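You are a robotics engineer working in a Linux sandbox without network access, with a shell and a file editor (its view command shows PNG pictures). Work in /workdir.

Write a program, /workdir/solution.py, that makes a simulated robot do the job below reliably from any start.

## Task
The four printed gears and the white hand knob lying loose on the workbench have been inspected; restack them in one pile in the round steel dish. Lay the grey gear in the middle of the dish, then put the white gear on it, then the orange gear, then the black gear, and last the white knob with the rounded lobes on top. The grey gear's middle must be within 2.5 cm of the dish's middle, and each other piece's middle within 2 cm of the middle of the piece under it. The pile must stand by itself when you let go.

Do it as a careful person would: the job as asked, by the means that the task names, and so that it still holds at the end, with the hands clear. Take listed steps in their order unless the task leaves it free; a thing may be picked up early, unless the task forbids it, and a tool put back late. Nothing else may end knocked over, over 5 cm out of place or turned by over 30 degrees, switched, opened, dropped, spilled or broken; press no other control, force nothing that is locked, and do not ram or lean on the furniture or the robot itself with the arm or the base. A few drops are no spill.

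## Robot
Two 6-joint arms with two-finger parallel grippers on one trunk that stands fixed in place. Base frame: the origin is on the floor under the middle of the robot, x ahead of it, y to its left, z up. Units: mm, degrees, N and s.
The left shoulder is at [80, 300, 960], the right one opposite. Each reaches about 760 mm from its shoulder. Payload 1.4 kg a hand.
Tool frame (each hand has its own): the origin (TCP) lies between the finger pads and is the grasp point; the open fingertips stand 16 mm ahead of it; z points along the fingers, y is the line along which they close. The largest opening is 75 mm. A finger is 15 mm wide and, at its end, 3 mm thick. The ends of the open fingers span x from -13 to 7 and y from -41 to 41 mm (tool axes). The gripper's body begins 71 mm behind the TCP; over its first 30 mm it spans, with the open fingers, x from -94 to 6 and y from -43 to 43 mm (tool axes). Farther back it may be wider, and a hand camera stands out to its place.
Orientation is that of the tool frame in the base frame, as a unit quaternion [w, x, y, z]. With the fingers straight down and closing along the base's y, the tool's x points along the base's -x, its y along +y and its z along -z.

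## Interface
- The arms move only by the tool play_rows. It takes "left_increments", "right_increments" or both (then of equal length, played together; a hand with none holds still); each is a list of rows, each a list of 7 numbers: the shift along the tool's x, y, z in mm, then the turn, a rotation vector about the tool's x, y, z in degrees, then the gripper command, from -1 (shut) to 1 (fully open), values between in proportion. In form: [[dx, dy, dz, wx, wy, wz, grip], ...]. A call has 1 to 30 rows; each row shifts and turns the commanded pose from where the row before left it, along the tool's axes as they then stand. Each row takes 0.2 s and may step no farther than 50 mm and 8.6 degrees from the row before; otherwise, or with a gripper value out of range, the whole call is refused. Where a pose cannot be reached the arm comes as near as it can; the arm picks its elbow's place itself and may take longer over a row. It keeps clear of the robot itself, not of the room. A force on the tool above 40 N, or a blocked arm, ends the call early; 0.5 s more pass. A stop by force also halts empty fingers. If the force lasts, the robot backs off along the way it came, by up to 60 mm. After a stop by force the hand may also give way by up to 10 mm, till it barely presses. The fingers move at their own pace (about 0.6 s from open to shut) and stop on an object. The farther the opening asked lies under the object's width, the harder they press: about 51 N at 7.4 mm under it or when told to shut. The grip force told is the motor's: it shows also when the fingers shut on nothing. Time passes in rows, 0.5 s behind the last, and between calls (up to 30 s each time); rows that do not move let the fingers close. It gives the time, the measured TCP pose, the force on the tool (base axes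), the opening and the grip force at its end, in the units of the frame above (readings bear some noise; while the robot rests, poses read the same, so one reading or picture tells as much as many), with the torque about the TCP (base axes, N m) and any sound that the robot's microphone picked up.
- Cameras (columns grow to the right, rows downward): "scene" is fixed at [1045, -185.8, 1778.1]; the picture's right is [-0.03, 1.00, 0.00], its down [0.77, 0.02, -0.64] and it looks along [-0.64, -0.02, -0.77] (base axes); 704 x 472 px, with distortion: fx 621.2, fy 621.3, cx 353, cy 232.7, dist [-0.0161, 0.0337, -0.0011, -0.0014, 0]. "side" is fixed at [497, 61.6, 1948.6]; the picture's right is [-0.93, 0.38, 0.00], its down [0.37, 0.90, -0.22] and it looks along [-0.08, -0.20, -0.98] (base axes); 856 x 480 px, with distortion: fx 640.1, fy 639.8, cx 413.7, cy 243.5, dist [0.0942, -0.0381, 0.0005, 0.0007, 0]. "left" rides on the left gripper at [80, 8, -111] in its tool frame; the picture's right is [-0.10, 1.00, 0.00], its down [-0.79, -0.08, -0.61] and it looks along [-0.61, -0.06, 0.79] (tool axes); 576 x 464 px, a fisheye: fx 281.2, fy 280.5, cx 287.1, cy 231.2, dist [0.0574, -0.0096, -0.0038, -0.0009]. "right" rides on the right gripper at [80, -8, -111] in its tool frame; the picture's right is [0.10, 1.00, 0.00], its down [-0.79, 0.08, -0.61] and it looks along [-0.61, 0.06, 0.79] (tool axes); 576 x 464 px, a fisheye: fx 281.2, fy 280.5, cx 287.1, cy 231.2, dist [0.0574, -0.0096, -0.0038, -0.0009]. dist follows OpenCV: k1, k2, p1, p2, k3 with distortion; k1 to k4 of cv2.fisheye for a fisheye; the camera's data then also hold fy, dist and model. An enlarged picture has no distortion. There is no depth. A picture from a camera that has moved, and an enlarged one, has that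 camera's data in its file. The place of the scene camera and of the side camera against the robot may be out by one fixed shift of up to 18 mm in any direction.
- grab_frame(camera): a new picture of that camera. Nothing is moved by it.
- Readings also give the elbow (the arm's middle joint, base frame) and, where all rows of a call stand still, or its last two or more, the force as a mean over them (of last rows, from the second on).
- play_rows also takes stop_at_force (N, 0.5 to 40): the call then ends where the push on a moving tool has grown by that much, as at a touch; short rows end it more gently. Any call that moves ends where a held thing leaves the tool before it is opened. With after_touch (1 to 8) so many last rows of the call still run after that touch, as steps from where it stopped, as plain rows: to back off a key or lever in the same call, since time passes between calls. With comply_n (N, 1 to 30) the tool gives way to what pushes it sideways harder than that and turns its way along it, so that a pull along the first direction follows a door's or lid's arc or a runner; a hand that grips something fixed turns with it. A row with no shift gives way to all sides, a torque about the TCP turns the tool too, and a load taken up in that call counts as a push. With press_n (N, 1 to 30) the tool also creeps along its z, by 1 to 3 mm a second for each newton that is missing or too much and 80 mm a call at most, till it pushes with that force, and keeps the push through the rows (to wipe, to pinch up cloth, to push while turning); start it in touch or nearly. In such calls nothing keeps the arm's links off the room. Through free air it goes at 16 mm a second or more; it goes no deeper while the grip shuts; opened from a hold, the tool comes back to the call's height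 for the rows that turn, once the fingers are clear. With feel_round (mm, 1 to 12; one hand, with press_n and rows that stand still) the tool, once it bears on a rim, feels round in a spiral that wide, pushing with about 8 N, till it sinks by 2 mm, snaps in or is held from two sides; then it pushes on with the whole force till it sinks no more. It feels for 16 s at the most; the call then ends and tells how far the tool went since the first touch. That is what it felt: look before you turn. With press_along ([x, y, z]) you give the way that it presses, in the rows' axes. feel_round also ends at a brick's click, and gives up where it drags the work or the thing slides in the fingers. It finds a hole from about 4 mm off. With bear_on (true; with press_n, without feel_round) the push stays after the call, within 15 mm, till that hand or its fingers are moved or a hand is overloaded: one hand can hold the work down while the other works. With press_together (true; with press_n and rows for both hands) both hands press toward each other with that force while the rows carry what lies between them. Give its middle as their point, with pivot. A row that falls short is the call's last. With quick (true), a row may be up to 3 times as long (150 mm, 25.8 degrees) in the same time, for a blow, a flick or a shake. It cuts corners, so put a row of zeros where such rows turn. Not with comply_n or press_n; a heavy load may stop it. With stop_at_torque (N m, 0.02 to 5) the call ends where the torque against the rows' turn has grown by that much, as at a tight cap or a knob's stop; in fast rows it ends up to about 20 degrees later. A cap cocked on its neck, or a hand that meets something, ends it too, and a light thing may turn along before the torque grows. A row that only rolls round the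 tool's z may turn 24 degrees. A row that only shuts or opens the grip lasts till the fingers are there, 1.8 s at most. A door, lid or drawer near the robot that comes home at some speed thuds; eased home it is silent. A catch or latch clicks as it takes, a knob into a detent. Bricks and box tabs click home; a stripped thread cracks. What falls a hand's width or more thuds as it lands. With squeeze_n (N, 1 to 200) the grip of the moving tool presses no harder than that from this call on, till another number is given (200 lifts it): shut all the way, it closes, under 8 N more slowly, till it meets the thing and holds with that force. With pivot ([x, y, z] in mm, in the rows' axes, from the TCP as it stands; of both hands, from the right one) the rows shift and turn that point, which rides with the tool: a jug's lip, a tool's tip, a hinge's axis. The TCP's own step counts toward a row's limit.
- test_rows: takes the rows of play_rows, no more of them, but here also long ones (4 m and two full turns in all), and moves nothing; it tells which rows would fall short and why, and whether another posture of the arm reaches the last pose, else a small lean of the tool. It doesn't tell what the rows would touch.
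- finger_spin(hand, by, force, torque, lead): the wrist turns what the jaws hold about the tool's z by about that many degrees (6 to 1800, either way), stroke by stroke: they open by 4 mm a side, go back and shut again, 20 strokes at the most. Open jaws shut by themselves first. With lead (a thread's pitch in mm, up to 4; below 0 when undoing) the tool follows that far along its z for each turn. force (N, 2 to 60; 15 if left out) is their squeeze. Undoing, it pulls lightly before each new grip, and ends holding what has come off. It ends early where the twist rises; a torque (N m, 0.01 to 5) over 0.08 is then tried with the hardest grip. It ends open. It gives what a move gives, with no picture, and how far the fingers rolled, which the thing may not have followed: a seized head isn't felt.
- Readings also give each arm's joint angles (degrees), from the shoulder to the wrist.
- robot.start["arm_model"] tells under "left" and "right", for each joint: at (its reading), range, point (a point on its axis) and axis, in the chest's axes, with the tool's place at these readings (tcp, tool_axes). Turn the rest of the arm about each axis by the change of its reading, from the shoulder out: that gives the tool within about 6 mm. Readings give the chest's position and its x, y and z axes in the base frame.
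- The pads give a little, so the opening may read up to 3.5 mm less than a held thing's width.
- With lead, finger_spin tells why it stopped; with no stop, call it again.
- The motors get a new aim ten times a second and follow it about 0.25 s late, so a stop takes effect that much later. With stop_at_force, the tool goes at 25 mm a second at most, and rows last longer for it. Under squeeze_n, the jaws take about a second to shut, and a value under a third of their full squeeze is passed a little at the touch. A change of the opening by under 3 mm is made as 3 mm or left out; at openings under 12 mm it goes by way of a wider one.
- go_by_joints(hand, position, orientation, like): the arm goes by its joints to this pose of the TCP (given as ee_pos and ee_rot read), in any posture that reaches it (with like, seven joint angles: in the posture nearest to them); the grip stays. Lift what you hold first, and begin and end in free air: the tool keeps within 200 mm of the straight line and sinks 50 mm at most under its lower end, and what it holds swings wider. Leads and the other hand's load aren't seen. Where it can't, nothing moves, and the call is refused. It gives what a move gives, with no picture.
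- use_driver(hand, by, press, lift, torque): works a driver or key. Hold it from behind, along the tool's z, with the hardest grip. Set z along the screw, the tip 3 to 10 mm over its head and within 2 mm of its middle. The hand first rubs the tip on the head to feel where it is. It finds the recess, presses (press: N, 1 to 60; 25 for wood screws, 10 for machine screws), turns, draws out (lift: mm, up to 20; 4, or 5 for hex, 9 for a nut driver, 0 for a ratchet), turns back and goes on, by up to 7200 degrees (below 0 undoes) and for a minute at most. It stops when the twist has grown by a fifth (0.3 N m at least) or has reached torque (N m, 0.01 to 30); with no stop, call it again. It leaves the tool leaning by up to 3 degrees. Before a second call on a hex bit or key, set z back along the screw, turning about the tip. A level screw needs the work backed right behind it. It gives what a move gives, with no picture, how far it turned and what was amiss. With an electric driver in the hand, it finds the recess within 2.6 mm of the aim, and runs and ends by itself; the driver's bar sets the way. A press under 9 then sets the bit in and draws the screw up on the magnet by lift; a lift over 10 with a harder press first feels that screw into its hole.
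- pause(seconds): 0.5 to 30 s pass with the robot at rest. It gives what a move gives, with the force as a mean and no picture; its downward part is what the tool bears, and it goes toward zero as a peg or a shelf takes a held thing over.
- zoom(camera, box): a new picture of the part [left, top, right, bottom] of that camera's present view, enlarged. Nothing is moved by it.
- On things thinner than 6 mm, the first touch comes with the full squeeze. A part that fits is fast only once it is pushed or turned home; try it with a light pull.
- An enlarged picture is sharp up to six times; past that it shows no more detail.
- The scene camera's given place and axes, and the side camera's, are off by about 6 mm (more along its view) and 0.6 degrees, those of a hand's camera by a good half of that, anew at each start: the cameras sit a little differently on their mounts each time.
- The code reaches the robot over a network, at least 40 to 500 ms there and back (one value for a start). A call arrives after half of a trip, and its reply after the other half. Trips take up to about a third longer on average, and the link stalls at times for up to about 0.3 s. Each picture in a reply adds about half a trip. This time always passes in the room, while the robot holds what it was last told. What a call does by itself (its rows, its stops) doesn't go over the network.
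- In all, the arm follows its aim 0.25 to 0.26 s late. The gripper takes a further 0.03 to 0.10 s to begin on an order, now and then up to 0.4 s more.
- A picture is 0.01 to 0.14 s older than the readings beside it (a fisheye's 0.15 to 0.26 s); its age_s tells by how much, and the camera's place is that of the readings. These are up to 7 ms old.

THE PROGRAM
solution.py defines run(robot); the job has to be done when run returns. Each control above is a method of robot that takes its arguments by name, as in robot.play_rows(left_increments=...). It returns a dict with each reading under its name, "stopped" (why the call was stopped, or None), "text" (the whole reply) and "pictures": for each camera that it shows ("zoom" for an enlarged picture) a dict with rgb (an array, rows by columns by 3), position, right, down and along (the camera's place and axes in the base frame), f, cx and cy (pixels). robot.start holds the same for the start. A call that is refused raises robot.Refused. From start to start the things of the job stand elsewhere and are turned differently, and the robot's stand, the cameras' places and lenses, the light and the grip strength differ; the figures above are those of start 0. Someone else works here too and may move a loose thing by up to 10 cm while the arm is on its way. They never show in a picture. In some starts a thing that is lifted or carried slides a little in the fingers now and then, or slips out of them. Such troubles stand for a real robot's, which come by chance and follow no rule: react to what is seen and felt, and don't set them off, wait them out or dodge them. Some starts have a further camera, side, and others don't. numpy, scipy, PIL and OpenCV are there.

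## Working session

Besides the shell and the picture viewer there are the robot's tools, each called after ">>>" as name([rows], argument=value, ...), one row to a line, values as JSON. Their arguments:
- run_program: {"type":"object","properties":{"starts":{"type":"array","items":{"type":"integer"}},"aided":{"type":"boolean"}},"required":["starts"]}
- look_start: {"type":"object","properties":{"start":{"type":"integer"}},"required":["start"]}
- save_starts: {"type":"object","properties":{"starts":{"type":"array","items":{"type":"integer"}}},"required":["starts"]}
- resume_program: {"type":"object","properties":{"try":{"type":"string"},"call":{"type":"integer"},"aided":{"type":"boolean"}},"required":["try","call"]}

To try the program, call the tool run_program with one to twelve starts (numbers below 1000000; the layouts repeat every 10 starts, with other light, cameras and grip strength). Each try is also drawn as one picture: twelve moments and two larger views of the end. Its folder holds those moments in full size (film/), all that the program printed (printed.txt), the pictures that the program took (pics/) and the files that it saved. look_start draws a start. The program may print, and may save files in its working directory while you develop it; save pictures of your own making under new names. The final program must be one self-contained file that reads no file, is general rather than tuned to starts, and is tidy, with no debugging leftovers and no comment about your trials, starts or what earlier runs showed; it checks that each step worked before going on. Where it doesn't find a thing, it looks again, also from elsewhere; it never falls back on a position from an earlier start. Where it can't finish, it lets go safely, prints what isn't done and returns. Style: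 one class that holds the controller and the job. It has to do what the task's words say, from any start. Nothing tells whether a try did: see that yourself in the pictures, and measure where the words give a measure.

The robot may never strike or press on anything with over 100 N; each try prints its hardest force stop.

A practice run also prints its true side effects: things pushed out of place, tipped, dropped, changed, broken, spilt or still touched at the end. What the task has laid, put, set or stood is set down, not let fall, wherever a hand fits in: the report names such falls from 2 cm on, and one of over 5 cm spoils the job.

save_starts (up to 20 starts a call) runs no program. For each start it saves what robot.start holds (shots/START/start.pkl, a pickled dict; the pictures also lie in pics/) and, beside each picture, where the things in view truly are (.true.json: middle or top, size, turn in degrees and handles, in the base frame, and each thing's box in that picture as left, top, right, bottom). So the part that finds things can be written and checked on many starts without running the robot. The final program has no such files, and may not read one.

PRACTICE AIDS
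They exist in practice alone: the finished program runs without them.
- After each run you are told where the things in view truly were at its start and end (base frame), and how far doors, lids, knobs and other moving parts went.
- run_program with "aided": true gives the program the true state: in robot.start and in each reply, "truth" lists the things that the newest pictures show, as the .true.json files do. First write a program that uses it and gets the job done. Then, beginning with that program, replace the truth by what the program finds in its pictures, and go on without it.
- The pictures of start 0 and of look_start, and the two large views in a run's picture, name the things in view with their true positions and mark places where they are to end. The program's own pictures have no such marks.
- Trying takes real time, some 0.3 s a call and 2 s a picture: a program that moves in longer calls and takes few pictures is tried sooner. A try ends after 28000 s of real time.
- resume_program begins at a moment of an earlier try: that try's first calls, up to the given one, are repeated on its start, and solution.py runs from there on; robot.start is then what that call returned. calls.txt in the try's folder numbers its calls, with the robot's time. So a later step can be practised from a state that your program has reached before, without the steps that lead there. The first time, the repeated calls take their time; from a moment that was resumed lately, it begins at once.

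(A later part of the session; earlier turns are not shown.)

View /workdir/v/ends27.png

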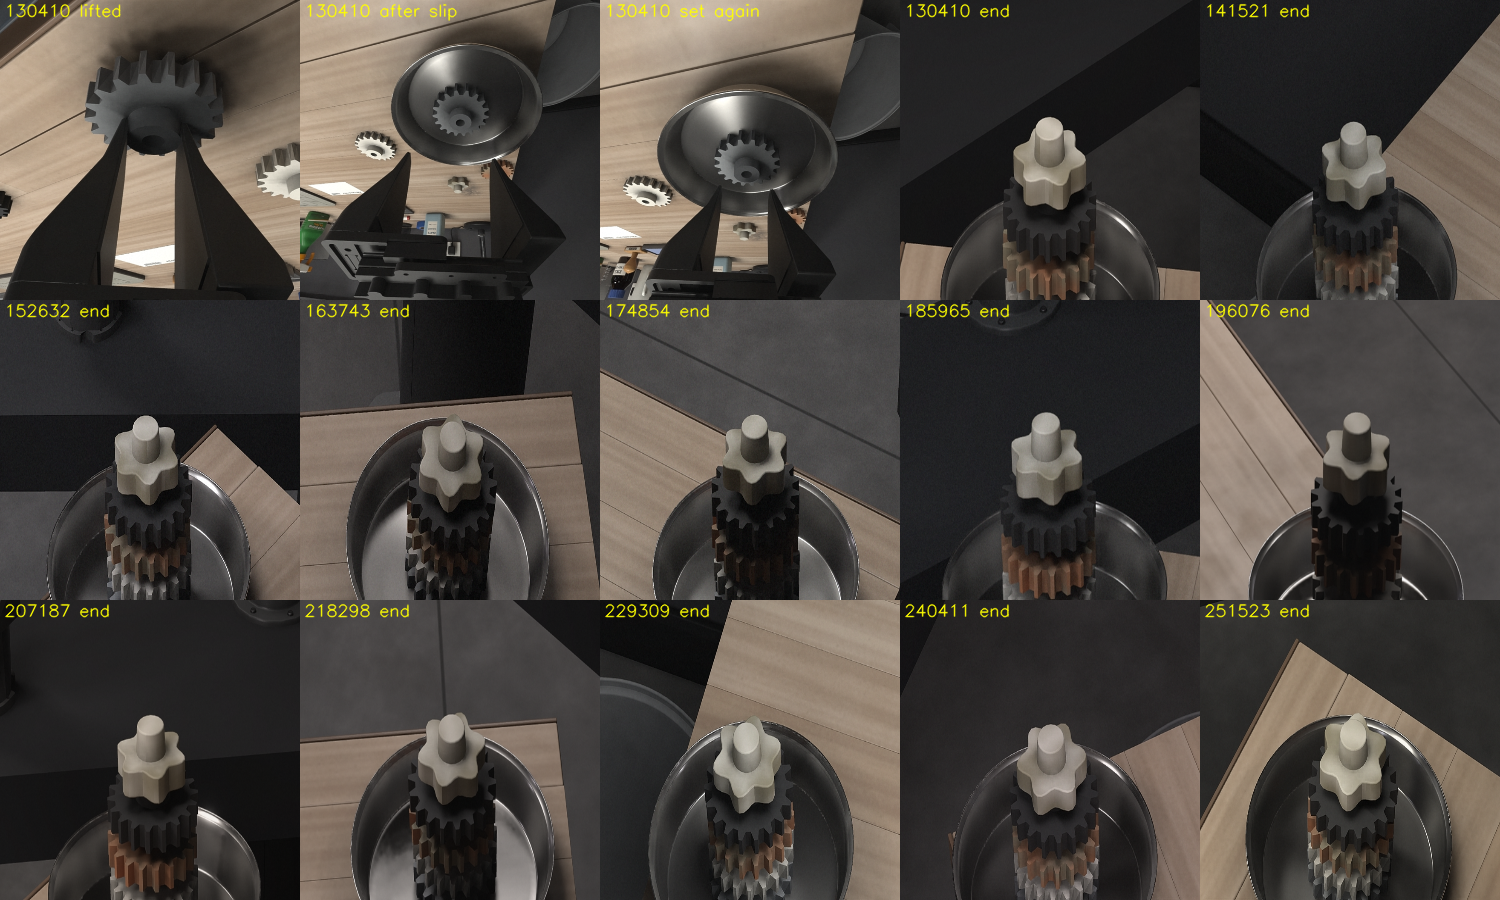

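>>> run_program(starts=[302640,313751,324862,335973,346084,357195,368206,379317,380428,391539,402643,413757])

```text
start 302640: the program ran to its end; ended at 367 s after 204 calls; force stops 0; side effects: none; picture: runs/028_start302640/film.png
truly, at the start (base frame, mm): printed gear middle [505.0, -297.0, 931.0], turned -49.0 degrees; scrap dish middle [419.0, -115.0, 941.0], turned 35.0 degrees; printed gear middle [565.0, -186.0, 931.0], turned -4.0 degrees; printed gear middle [501.0, 27.0, 931.0], turned -47.0 degrees; printed gear middle [669.0, -433.0, 931.0], turned 29.0 degrees; printed knob middle [593.0, -1.0, 934.0], turned -57.0 degrees; top bench drawer middle [631.0, -260.0, 743.0], slid to 0.0 (shut 0.0, open 380.0); middle bench drawer middle [631.0, -260.0, 603.0], slid to 0.0 (shut 0.0, open 380.0)
truly, at the end (base frame, mm): printed gear middle [420.0, -113.0, 945.0], turned -23.0 degrees; scrap dish middle [419.0, -115.0, 941.0], turned 35.0 degrees; printed gear middle [421.0, -112.0, 967.0], turned 10.0 degrees; printed gear middle [421.0, -113.0, 989.0], turned -32.0 degrees; printed gear middle [421.0, -111.0, 1011.0], turned 67.0 degrees; printed knob middle [420.0, -111.0, 1036.0], turned -76.0 degrees
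truly, parts that move: top bench drawer slides from 0 (shut) to 380 (open) mm: 0 at the start, 0 to 0 on the way, 0 at the end; middle bench drawer slides from 0 (shut) to 380 (open) mm: 0 at the start, 0 to 0 on the way, 0 at the end; cleaner pump slides from 0 (shut) to 13 (open) mm: -0 at the start, -0 to -0 on the way, -0 at the end
Done: the pile stands in the dish.

start 313751: the program ran to its end; ended at 358 s after 218 calls; force stops 0; side effects: none; picture: runs/028_start313751/film.png
truly, at the start (base frame, mm): printed gear middle [544.0, -22.0, 931.0], turned -89.0 degrees; scrap dish middle [411.0, 88.0, 941.0], turned -40.0 degrees; printed gear middle [600.0, 47.0, 931.0], turned 125.0 degrees; printed gear middle [565.0, 203.0, 931.0], turned -109.0 degrees; printed gear middle [709.0, -140.0, 931.0], turned -161.0 degrees; printed knob middle [680.0, 228.0, 934.0], turned 175.0 degrees; cross screwdriver middle [675.0, 67.0, 719.0], turned -47.0 degrees; top bench drawer middle [666.0, -13.0, 743.0], slid to 0.0 (shut 0.0, open 380.0)
truly, at the end (base frame, mm): printed gear middle [410.0, 88.0, 945.0], turned -70.0 degrees; scrap dish middle [411.0, 88.0, 941.0], turned -40.0 degrees; printed gear middle [411.0, 88.0, 967.0], turned 142.0 degrees; printed gear middle [411.0, 87.0, 989.0], turned -129.0 degrees; printed gear middle [410.0, 88.0, 1011.0], turned -126.0 degrees; printed knob middle [410.0, 86.0, 1036.0], turned 148.0 degrees
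truly, parts that move: top bench drawer slides from 0 (shut) to 380 (open) mm: 0 at the start, 0 to 0 on the way, 0 at the end; middle bench drawer slides from 0 (shut) to 380 (open) mm: 0 at the start, 0 to 0 on the way, 0 at the end; cleaner pump slides from 0 (shut) to 13 (open) mm: -0 at the start, -0 to -0 on the way, -0 at the end
Setback: the grey gear seems to have been moved.
Done: the pile stands in the dish.

start 324862: the program ran to its end; ended at 315 s after 214 calls; force stops 0; side effects: none; picture: runs/028_start324862/film.png
truly, at the start (base frame, mm): printed gear middle [475.0, -361.0, 931.0], turned -71.0 degrees; scrap dish middle [391.0, -234.0, 941.0], turned -123.0 degrees; printed gear middle [585.0, -205.0, 931.0], turned 94.0 degrees; printed gear middle [453.0, -21.0, 931.0], turned 11.0 degrees; printed gear middle [651.0, -403.0, 931.0], turned -33.0 degrees; printed knob middle [553.0, -79.0, 934.0], turned -6.0 degrees; top bench drawer middle [595.0, -296.0, 743.0], slid to 0.0 (shut 0.0, open 380.0); middle bench drawer middle [595.0, -296.0, 603.0], slid to 0.0 (shut 0.0, open 380.0)
truly, at the end (base frame, mm): printed gear middle [388.0, -235.0, 945.0], turned -49.0 degrees; scrap dish middle [391.0, -234.0, 941.0], turned -123.0 degrees; printed gear middle [389.0, -234.0, 967.0], turned 96.0 degrees; printed gear middle [389.0, -233.0, 989.0], turned 1.0 degrees; printed gear middle [389.0, -232.0, 1011.0], turned -8.0 degrees; printed knob middle [389.0, -232.0, 1036.0], turned 7.0 degrees; pliers middle [494.0, -286.0, 712.0], turned -40.0 degrees; top bench drawer middle [595.0, -296.0, 743.0], slid to 0.0 (shut 0.0, open 380.0)
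truly, parts that move: top bench drawer slides from 0 (shut) to 380 (open) mm: 0 at the start, 0 to 0 on the way, 0 at the end; middle bench drawer slides from 0 (shut) to 380 (open) mm: 0 at the start, 0 to 0 on the way, 0 at the end; cleaner pump slides from 0 (shut) to 13 (open) mm: -0 at the start, -0 to -0 on the way, -0 at the end
Setback: the grey gear seems to have been moved.
Done: the pile stands in the dish.

start 335973: the program ran to its end; ended at 335 s after 220 calls; force stops 0; side effects: none; picture: runs/028_start335973/film.png
truly, at the start (base frame, mm): printed gear middle [544.0, 165.0, 931.0], turned 146.0 degrees; scrap dish middle [479.0, 312.0, 941.0], turned 57.0 degrees; printed gear middle [697.0, 304.0, 931.0], turned 139.0 degrees; printed gear middle [559.0, 523.0, 931.0], turned 38.0 degrees; printed gear middle [672.0, 63.0, 931.0], turned -78.0 degrees; printed knob middle [617.0, 406.0, 934.0], turned 140.0 degrees
truly, at the end (base frame, mm): printed gear middle [478.0, 313.0, 945.0], turned 163.0 degrees; scrap dish middle [479.0, 312.0, 941.0], turned 57.0 degrees; printed gear middle [479.0, 313.0, 967.0], turned 133.0 degrees; printed gear middle [477.0, 313.0, 989.0], turned 15.0 degrees; printed gear middle [478.0, 313.0, 1011.0], turned -55.0 degrees; printed knob middle [478.0, 311.0, 1036.0], turned 155.0 degrees
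truly, parts that move: top bench drawer slides from 0 (shut) to 380 (open) mm: 0 at the start, 0 to 0 on the way, 0 at the end; middle bench drawer slides from 0 (shut) to 380 (open) mm: 0 at the start, 0 to 0 on the way, 0 at the end; cleaner pump slides from 0 (shut) to 13 (open) mm: -0 at the start, -0 to -0 on the way, -0 at the end
Setback: the white gear is not where it was.
Done: the pile stands in the dish.

start 346084: the program ran to its end; ended at 290 s after 195 calls; force stops 0; side effects: none; picture: runs/028_start346084/film.png
truly, at the start (base frame, mm): printed gear middle [487.0, -319.0, 931.0], turned 99.0 degrees; scrap dish middle [389.0, -151.0, 941.0], turned 124.0 degrees; printed gear middle [605.0, -278.0, 931.0], turned 102.0 degrees; printed gear middle [530.0, -21.0, 931.0], turned -62.0 degrees; printed gear middle [631.0, -419.0, 931.0], turned -46.0 degrees; printed knob middle [609.0, -91.0, 934.0], turned -31.0 degrees; top bench drawer middle [595.0, -296.0, 743.0], slid to 0.0 (shut 0.0, open 380.0); middle bench drawer middle [595.0, -296.0, 603.0], slid to 0.0 (shut 0.0, open 380.0)
truly, at the end (base frame, mm): printed gear middle [388.0, -151.0, 945.0], turned 124.0 degrees; scrap dish middle [389.0, -151.0, 941.0], turned 124.0 degrees; printed gear middle [387.0, -151.0, 967.0], turned 124.0 degrees; printed gear middle [389.0, -151.0, 989.0], turned -57.0 degrees; printed gear middle [389.0, -149.0, 1011.0], turned -11.0 degrees; printed knob middle [390.0, -148.0, 1036.0], turned -51.0 degrees; pliers middle [494.0, -286.0, 712.0], turned -40.0 degrees
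truly, parts that move: top bench drawer slides from 0 (shut) to 380 (open) mm: 0 at the start, 0 to 0 on the way, 0 at the end; middle bench drawer slides from 0 (shut) to 380 (open) mm: 0 at the start, 0 to 0 on the way, 0 at the end; cleaner pump slides from 0 (shut) to 13 (open) mm: -0 at the start, -0 to -0 on the way, -0 at the end
Done: the pile stands in the dish.

start 357195: the program ran to its end; ended at 387 s after 201 calls; force stops 0; side effects: none; picture: runs/028_start357195/film.png
truly, at the start (base frame, mm): printed gear middle [465.0, -371.0, 931.0], turned 54.0 degrees; scrap dish middle [362.0, -208.0, 941.0], turned -48.0 degrees; printed gear middle [556.0, -214.0, 931.0], turned 75.0 degrees; printed gear middle [545.0, 67.0, 931.0], turned 126.0 degrees; printed gear middle [677.0, -390.0, 931.0], turned 92.0 degrees; printed knob middle [533.0, -41.0, 934.0], turned 25.0 degrees; top bench drawer middle [595.0, -296.0, 743.0], slid to 0.0 (shut 0.0, open 380.0); middle bench drawer middle [595.0, -296.0, 603.0], slid to 0.0 (shut 0.0, open 380.0)
truly, at the end (base frame, mm): printed gear middle [361.0, -209.0, 945.0], turned 81.0 degrees; scrap dish middle [362.0, -208.0, 941.0], turned -48.0 degrees; printed gear middle [362.0, -210.0, 967.0], turned 82.0 degrees; printed gear middle [362.0, -210.0, 989.0], turned 105.0 degrees; printed gear middle [362.0, -212.0, 1011.0], turned 115.0 degrees; printed knob middle [362.0, -212.0, 1036.0], turned 24.0 degrees; pliers middle [494.0, -286.0, 712.0], turned -40.0 degrees; top bench drawer middle [595.0, -296.0, 743.0], slid to 0.0 (shut 0.0, open 380.0)
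truly, parts that move: top bench drawer slides from 0 (shut) to 380 (open) mm: 0 at the start, 0 to 0 on the way, 0 at the end; middle bench drawer slides from 0 (shut) to 380 (open) mm: 0 at the start, 0 to 0 on the way, 0 at the end; cleaner pump slides from 0 (shut) to 13 (open) mm: -0 at the start, -0 to -0 on the way, -0 at the end; desk lamp switch slides from 0 (shut) to 2 (open) mm: -0 at the start, -0 to -0 on the way, -0 at the end
Done: the pile stands in the dish.

start 368206: the program ran to its end; ended at 310 s after 215 calls; force stops 0; side effects: none; picture: runs/028_start368206/film.png
truly, at the start (base frame, mm): printed gear middle [481.0, -325.0, 931.0], turned -135.0 degrees; scrap dish middle [375.0, -208.0, 941.0], turned -137.0 degrees; printed gear middle [547.0, -275.0, 931.0], turned -23.0 degrees; printed gear middle [491.0, -78.0, 931.0], turned -6.0 degrees; printed gear middle [634.0, -455.0, 931.0], turned 93.0 degrees; printed knob middle [594.0, -49.0, 934.0], turned -132.0 degrees; top bench drawer middle [595.0, -296.0, 743.0], slid to 0.0 (shut 0.0, open 380.0); middle bench drawer middle [595.0, -296.0, 603.0], slid to 0.0 (shut 0.0, open 380.0)
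truly, at the end (base frame, mm): printed gear middle [373.0, -209.0, 945.0], turned -127.0 degrees; scrap dish middle [375.0, -208.0, 941.0], turned -137.0 degrees; printed gear middle [372.0, -209.0, 967.0], turned -10.0 degrees; printed gear middle [373.0, -210.0, 989.0], turned -3.0 degrees; printed gear middle [374.0, -211.0, 1011.0], turned 125.0 degrees; printed knob middle [375.0, -211.0, 1036.0], turned -127.0 degrees
truly, parts that move: top bench drawer slides from 0 (shut) to 380 (open) mm: 0 at the start, 0 to 0 on the way, 0 at the end; middle bench drawer slides from 0 (shut) to 380 (open) mm: 0 at the start, 0 to 0 on the way, 0 at the end; cleaner pump slides from 0 (shut) to 13 (open) mm: -0 at the start, -0 to -0 on the way, -0 at the end
Done: the pile stands in the dish.

start 379317: the program ran to its end; ended at 294 s after 198 calls; force stops 0; side effects: none; picture: runs/028_start379317/film.png
truly, at the start (base frame, mm): printed gear middle [554.0, -305.0, 931.0], turned -153.0 degrees; scrap dish middle [443.0, -159.0, 941.0], turned -54.0 degrees; printed gear middle [609.0, -244.0, 931.0], turned -46.0 degrees; printed gear middle [527.0, -36.0, 931.0], turned 112.0 degrees; printed gear middle [704.0, -374.0, 931.0], turned 157.0 degrees; printed knob middle [651.0, -28.0, 934.0], turned 47.0 degrees; top bench drawer middle [666.0, -296.0, 743.0], slid to 0.0 (shut 0.0, open 380.0)
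truly, at the end (base frame, mm): printed gear middle [442.0, -160.0, 945.0], turned -145.0 degrees; scrap dish middle [443.0, -159.0, 941.0], turned -54.0 degrees; printed gear middle [443.0, -159.0, 967.0], turned -44.0 degrees; printed gear middle [444.0, -160.0, 989.0], turned 115.0 degrees; printed gear middle [444.0, -159.0, 1011.0], turned -178.0 degrees; printed knob middle [445.0, -159.0, 1036.0], turned 66.0 degrees
truly, parts that move: top bench drawer slides from 0 (shut) to 380 (open) mm: 0 at the start, 0 to 0 on the way, 0 at the end; middle bench drawer slides from 0 (shut) to 380 (open) mm: 0 at the start, 0 to 0 on the way, 0 at the end; cleaner pump slides from 0 (shut) to 13 (open) mm: -0 at the start, -0 to -0 on the way, -0 at the end; desk lamp switch slides from 0 (shut) to 2 (open) mm: -0 at the start, -0 to -0 on the way, -0 at the end
Done: the pile stands in the dish.

start 380428: the program ran to its end; ended at 337 s after 203 calls; force stops 0; side effects: none; picture: runs/028_start380428/film.png
truly, at the start (base frame, mm): printed gear middle [553.0, -346.0, 931.0], turned 123.0 degrees; scrap dish middle [461.0, -165.0, 941.0], turned -56.0 degrees; printed gear middle [665.0, -231.0, 931.0], turned 93.0 degrees; printed gear middle [542.0, 2.0, 931.0], turned 49.0 degrees; printed gear middle [645.0, -383.0, 931.0], turned 76.0 degrees; printed knob middle [634.0, -6.0, 934.0], turned 129.0 degrees; top bench drawer middle [666.0, -296.0, 743.0], slid to 0.0 (shut 0.0, open 380.0)
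truly, at the end (base frame, mm): printed gear middle [460.0, -167.0, 945.0], turned 147.0 degrees; scrap dish middle [461.0, -165.0, 941.0], turned -56.0 degrees; printed gear middle [460.0, -167.0, 967.0], turned 94.0 degrees; printed gear middle [461.0, -168.0, 989.0], turned 47.0 degrees; printed gear middle [461.0, -167.0, 1011.0], turned 102.0 degrees; printed knob middle [463.0, -167.0, 1036.0], turned 146.0 degrees
truly, parts that move: top bench drawer slides from 0 (shut) to 380 (open) mm: 0 at the start, 0 to 0 on the way, 0 at the end; middle bench drawer slides from 0 (shut) to 380 (open) mm: 0 at the start, 0 to 0 on the way, 0 at the end; cleaner pump slides from 0 (shut) to 13 (open) mm: -0 at the start, -0 to -0 on the way, -0 at the end; desk lamp switch slides from 0 (shut) to 2 (open) mm: -0 at the start, -0 to -0 on the way, -0 at the end
Done: the pile stands in the dish.

start 391539: the program ran to its end; ended at 393 s after 238 calls; force stops 0; side effects: none; picture: runs/028_start391539/film.png
truly, at the start (base frame, mm): printed gear middle [524.0, -353.0, 931.0], turned -23.0 degrees; scrap dish middle [392.0, -142.0, 941.0], turned 45.0 degrees; printed gear middle [602.0, -252.0, 931.0], turned -71.0 degrees; printed gear middle [468.0, -33.0, 931.0], turned 137.0 degrees; printed gear middle [654.0, -425.0, 931.0], turned 111.0 degrees; printed knob middle [580.0, -16.0, 934.0], turned 10.0 degrees; top bench drawer middle [595.0, -296.0, 743.0], slid to 0.0 (shut 0.0, open 380.0); middle bench drawer middle [595.0, -296.0, 603.0], slid to 0.0 (shut 0.0, open 380.0)
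truly, at the end (base frame, mm): printed gear middle [392.0, -143.0, 945.0], turned 10.0 degrees; scrap dish middle [392.0, -142.0, 941.0], turned 45.0 degrees; printed gear middle [393.0, -141.0, 967.0], turned -50.0 degrees; printed gear middle [393.0, -142.0, 989.0], turned 123.0 degrees; printed gear middle [395.0, -142.0, 1011.0], turned 149.0 degrees; printed knob middle [395.0, -142.0, 1036.0], turned 18.0 degrees; pliers middle [494.0, -286.0, 712.0], turned -40.0 degrees
truly, parts that move: top bench drawer slides from 0 (shut) to 380 (open) mm: 0 at the start, 0 to 0 on the way, 0 at the end; middle bench drawer slides from 0 (shut) to 380 (open) mm: 0 at the start, 0 to 0 on the way, 0 at the end; cleaner pump slides from 0 (shut) to 13 (open) mm: -0 at the start, -0 to -0 on the way, -0 at the end; desk lamp switch slides from 0 (shut) to 2 (open) mm: -0 at the start, -0 to -0 on the way, -0 at the end
Setback: the knob is not where it was.
Done: the pile stands in the dish.

start 402643: the program ran to its end; ended at 356 s after 237 calls; force stops 0; side effects: none; picture: runs/028_start402643/film.png
truly, at the start (base frame, mm): printed gear middle [544.0, 165.0, 931.0], turned 146.0 degrees; scrap dish middle [479.0, 312.0, 941.0], turned 57.0 degrees; printed gear middle [697.0, 304.0, 931.0], turned 139.0 degrees; printed gear middle [559.0, 523.0, 931.0], turned 38.0 degrees; printed gear middle [672.0, 63.0, 931.0], turned -78.0 degrees; printed knob middle [617.0, 406.0, 934.0], turned 140.0 degrees
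truly, at the end (base frame, mm): printed gear middle [479.0, 311.0, 945.0], turned 164.0 degrees; scrap dish middle [479.0, 312.0, 941.0], turned 57.0 degrees; printed gear middle [479.0, 310.0, 967.0], turned 156.0 degrees; printed gear middle [480.0, 310.0, 989.0], turned 16.0 degrees; printed gear middle [481.0, 311.0, 1011.0], turned -54.0 degrees; printed knob middle [481.0, 311.0, 1036.0], turned 155.0 degrees
truly, parts that move: top bench drawer slides from 0 (shut) to 380 (open) mm: 0 at the start, 0 to 0 on the way, 0 at the end; middle bench drawer slides from 0 (shut) to 380 (open) mm: 0 at the start, 0 to 0 on the way, 0 at the end; cleaner pump slides from 0 (shut) to 13 (open) mm: -0 at the start, -0 to -0 on the way, -0 at the end
Setback: the white gear is not where it was.
Done: the pile stands in the dish.

start 413757: the program ran to its end; ended at 348 s after 202 calls; force stops 0; side effects: none; picture: runs/028_start413757/film.png
truly, at the start (base frame, mm): printed gear middle [554.0, -305.0, 931.0], turned -153.0 degrees; scrap dish middle [443.0, -159.0, 941.0], turned -54.0 degrees; printed gear middle [609.0, -244.0, 931.0], turned -46.0 degrees; printed gear middle [527.0, -36.0, 931.0], turned 112.0 degrees; printed gear middle [704.0, -374.0, 931.0], turned 157.0 degrees; printed knob middle [651.0, -28.0, 934.0], turned 47.0 degrees; top bench drawer middle [666.0, -296.0, 743.0], slid to 0.0 (shut 0.0, open 380.0)
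truly, at the end (base frame, mm): printed gear middle [442.0, -160.0, 945.0], turned -144.0 degrees; scrap dish middle [443.0, -159.0, 941.0], turned -54.0 degrees; printed gear middle [443.0, -159.0, 967.0], turned -43.0 degrees; printed gear middle [444.0, -159.0, 989.0], turned 115.0 degrees; printed gear middle [444.0, -159.0, 1011.0], turned -176.0 degrees; printed knob middle [446.0, -159.0, 1036.0], turned 68.0 degrees
truly, parts that move: top bench drawer slides from 0 (shut) to 380 (open) mm: 0 at the start, 0 to 0 on the way, 0 at the end; middle bench drawer slides from 0 (shut) to 380 (open) mm: 0 at the start, 0 to 0 on the way, 0 at the end; cleaner pump slides from 0 (shut) to 13 (open) mm: -0 at the start, -0 to -0 on the way, -0 at the end; desk lamp switch slides from 0 (shut) to 2 (open) mm: -0 at the start, -0 to -0 on the way, -0 at the end
Done: the pile stands in the dish.
```

```bash
cd /workdir; cmp solution.py runs/028_start413757/solution.py && cmp solution.py runs/027_start130410/solution.py && echo "solution.py is the file that was tried"; grep -lE "not where it was|been moved" runs/02[78]_*/printed.txt | wc -l; grep -l slipped runs/02[78]_*/printed.txt; grep -l "^Done" runs/02[78]_*/printed.txt | wc -l; python3 - <<'EOF'
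import cv2,glob,numpy as np
ims=[]
for d in sorted(glob.glob('runs/028_*')):
    im=cv2.resize(cv2.imread(sorted(glob.glob(d+'/film/*.png'))[-1]),(400,268));cv2.putText(im,d[-6:],(4,16),0,.55,(0,255,255),1,cv2.LINE_AA);ims.append(im)
cv2.imwrite('v/ends28.png',np.vstack([np.hstack(ims[i:i+4]) for i in(0,4,8)]))
EOF
```

```text
solution.py is the file that was tried
9
runs/027_start130410/printed.txt
24
```

View /workdir/v/ends28.png

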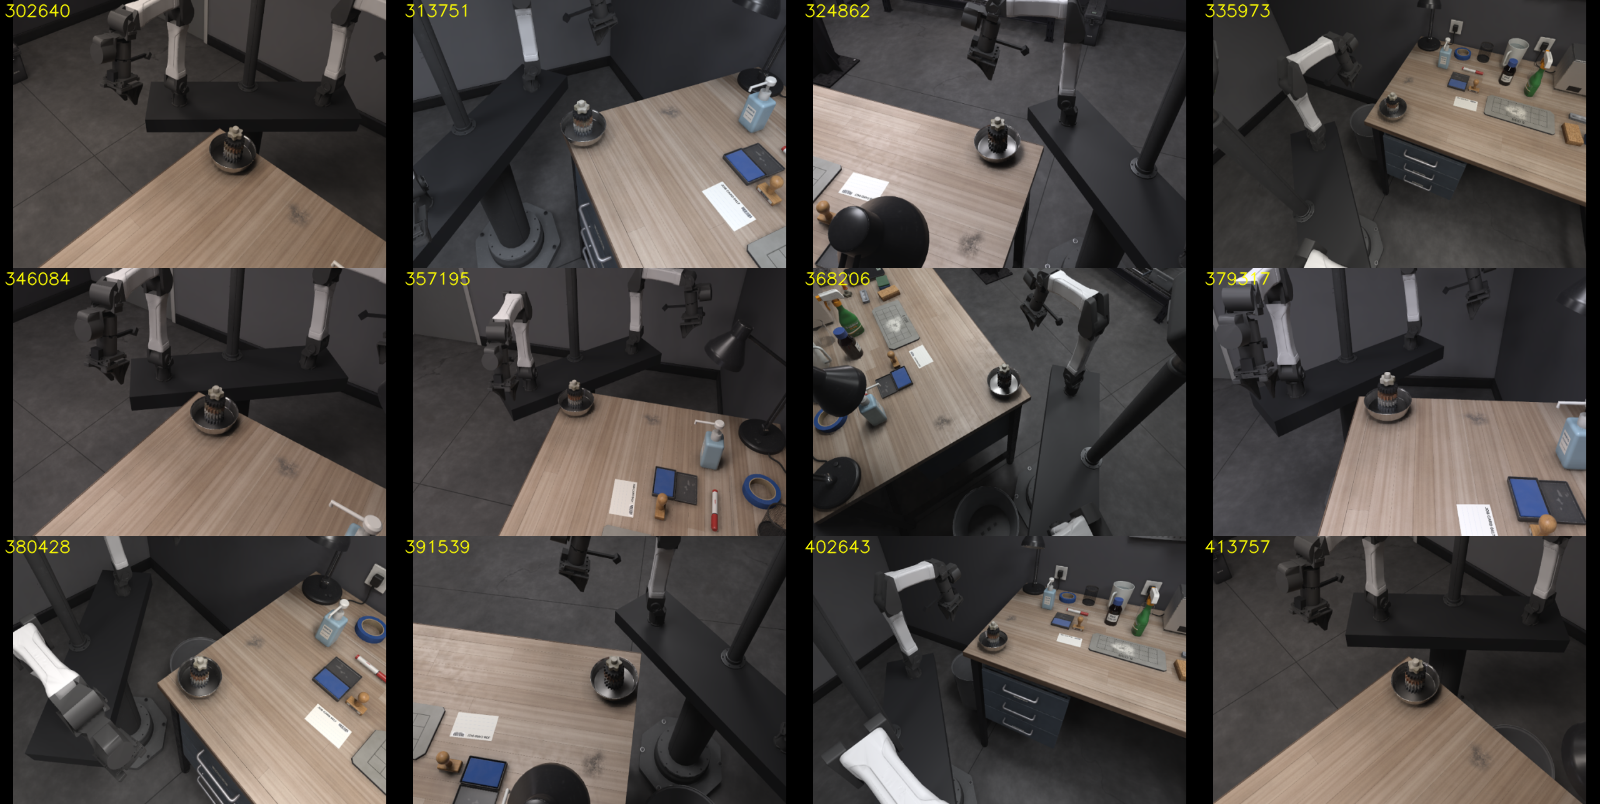

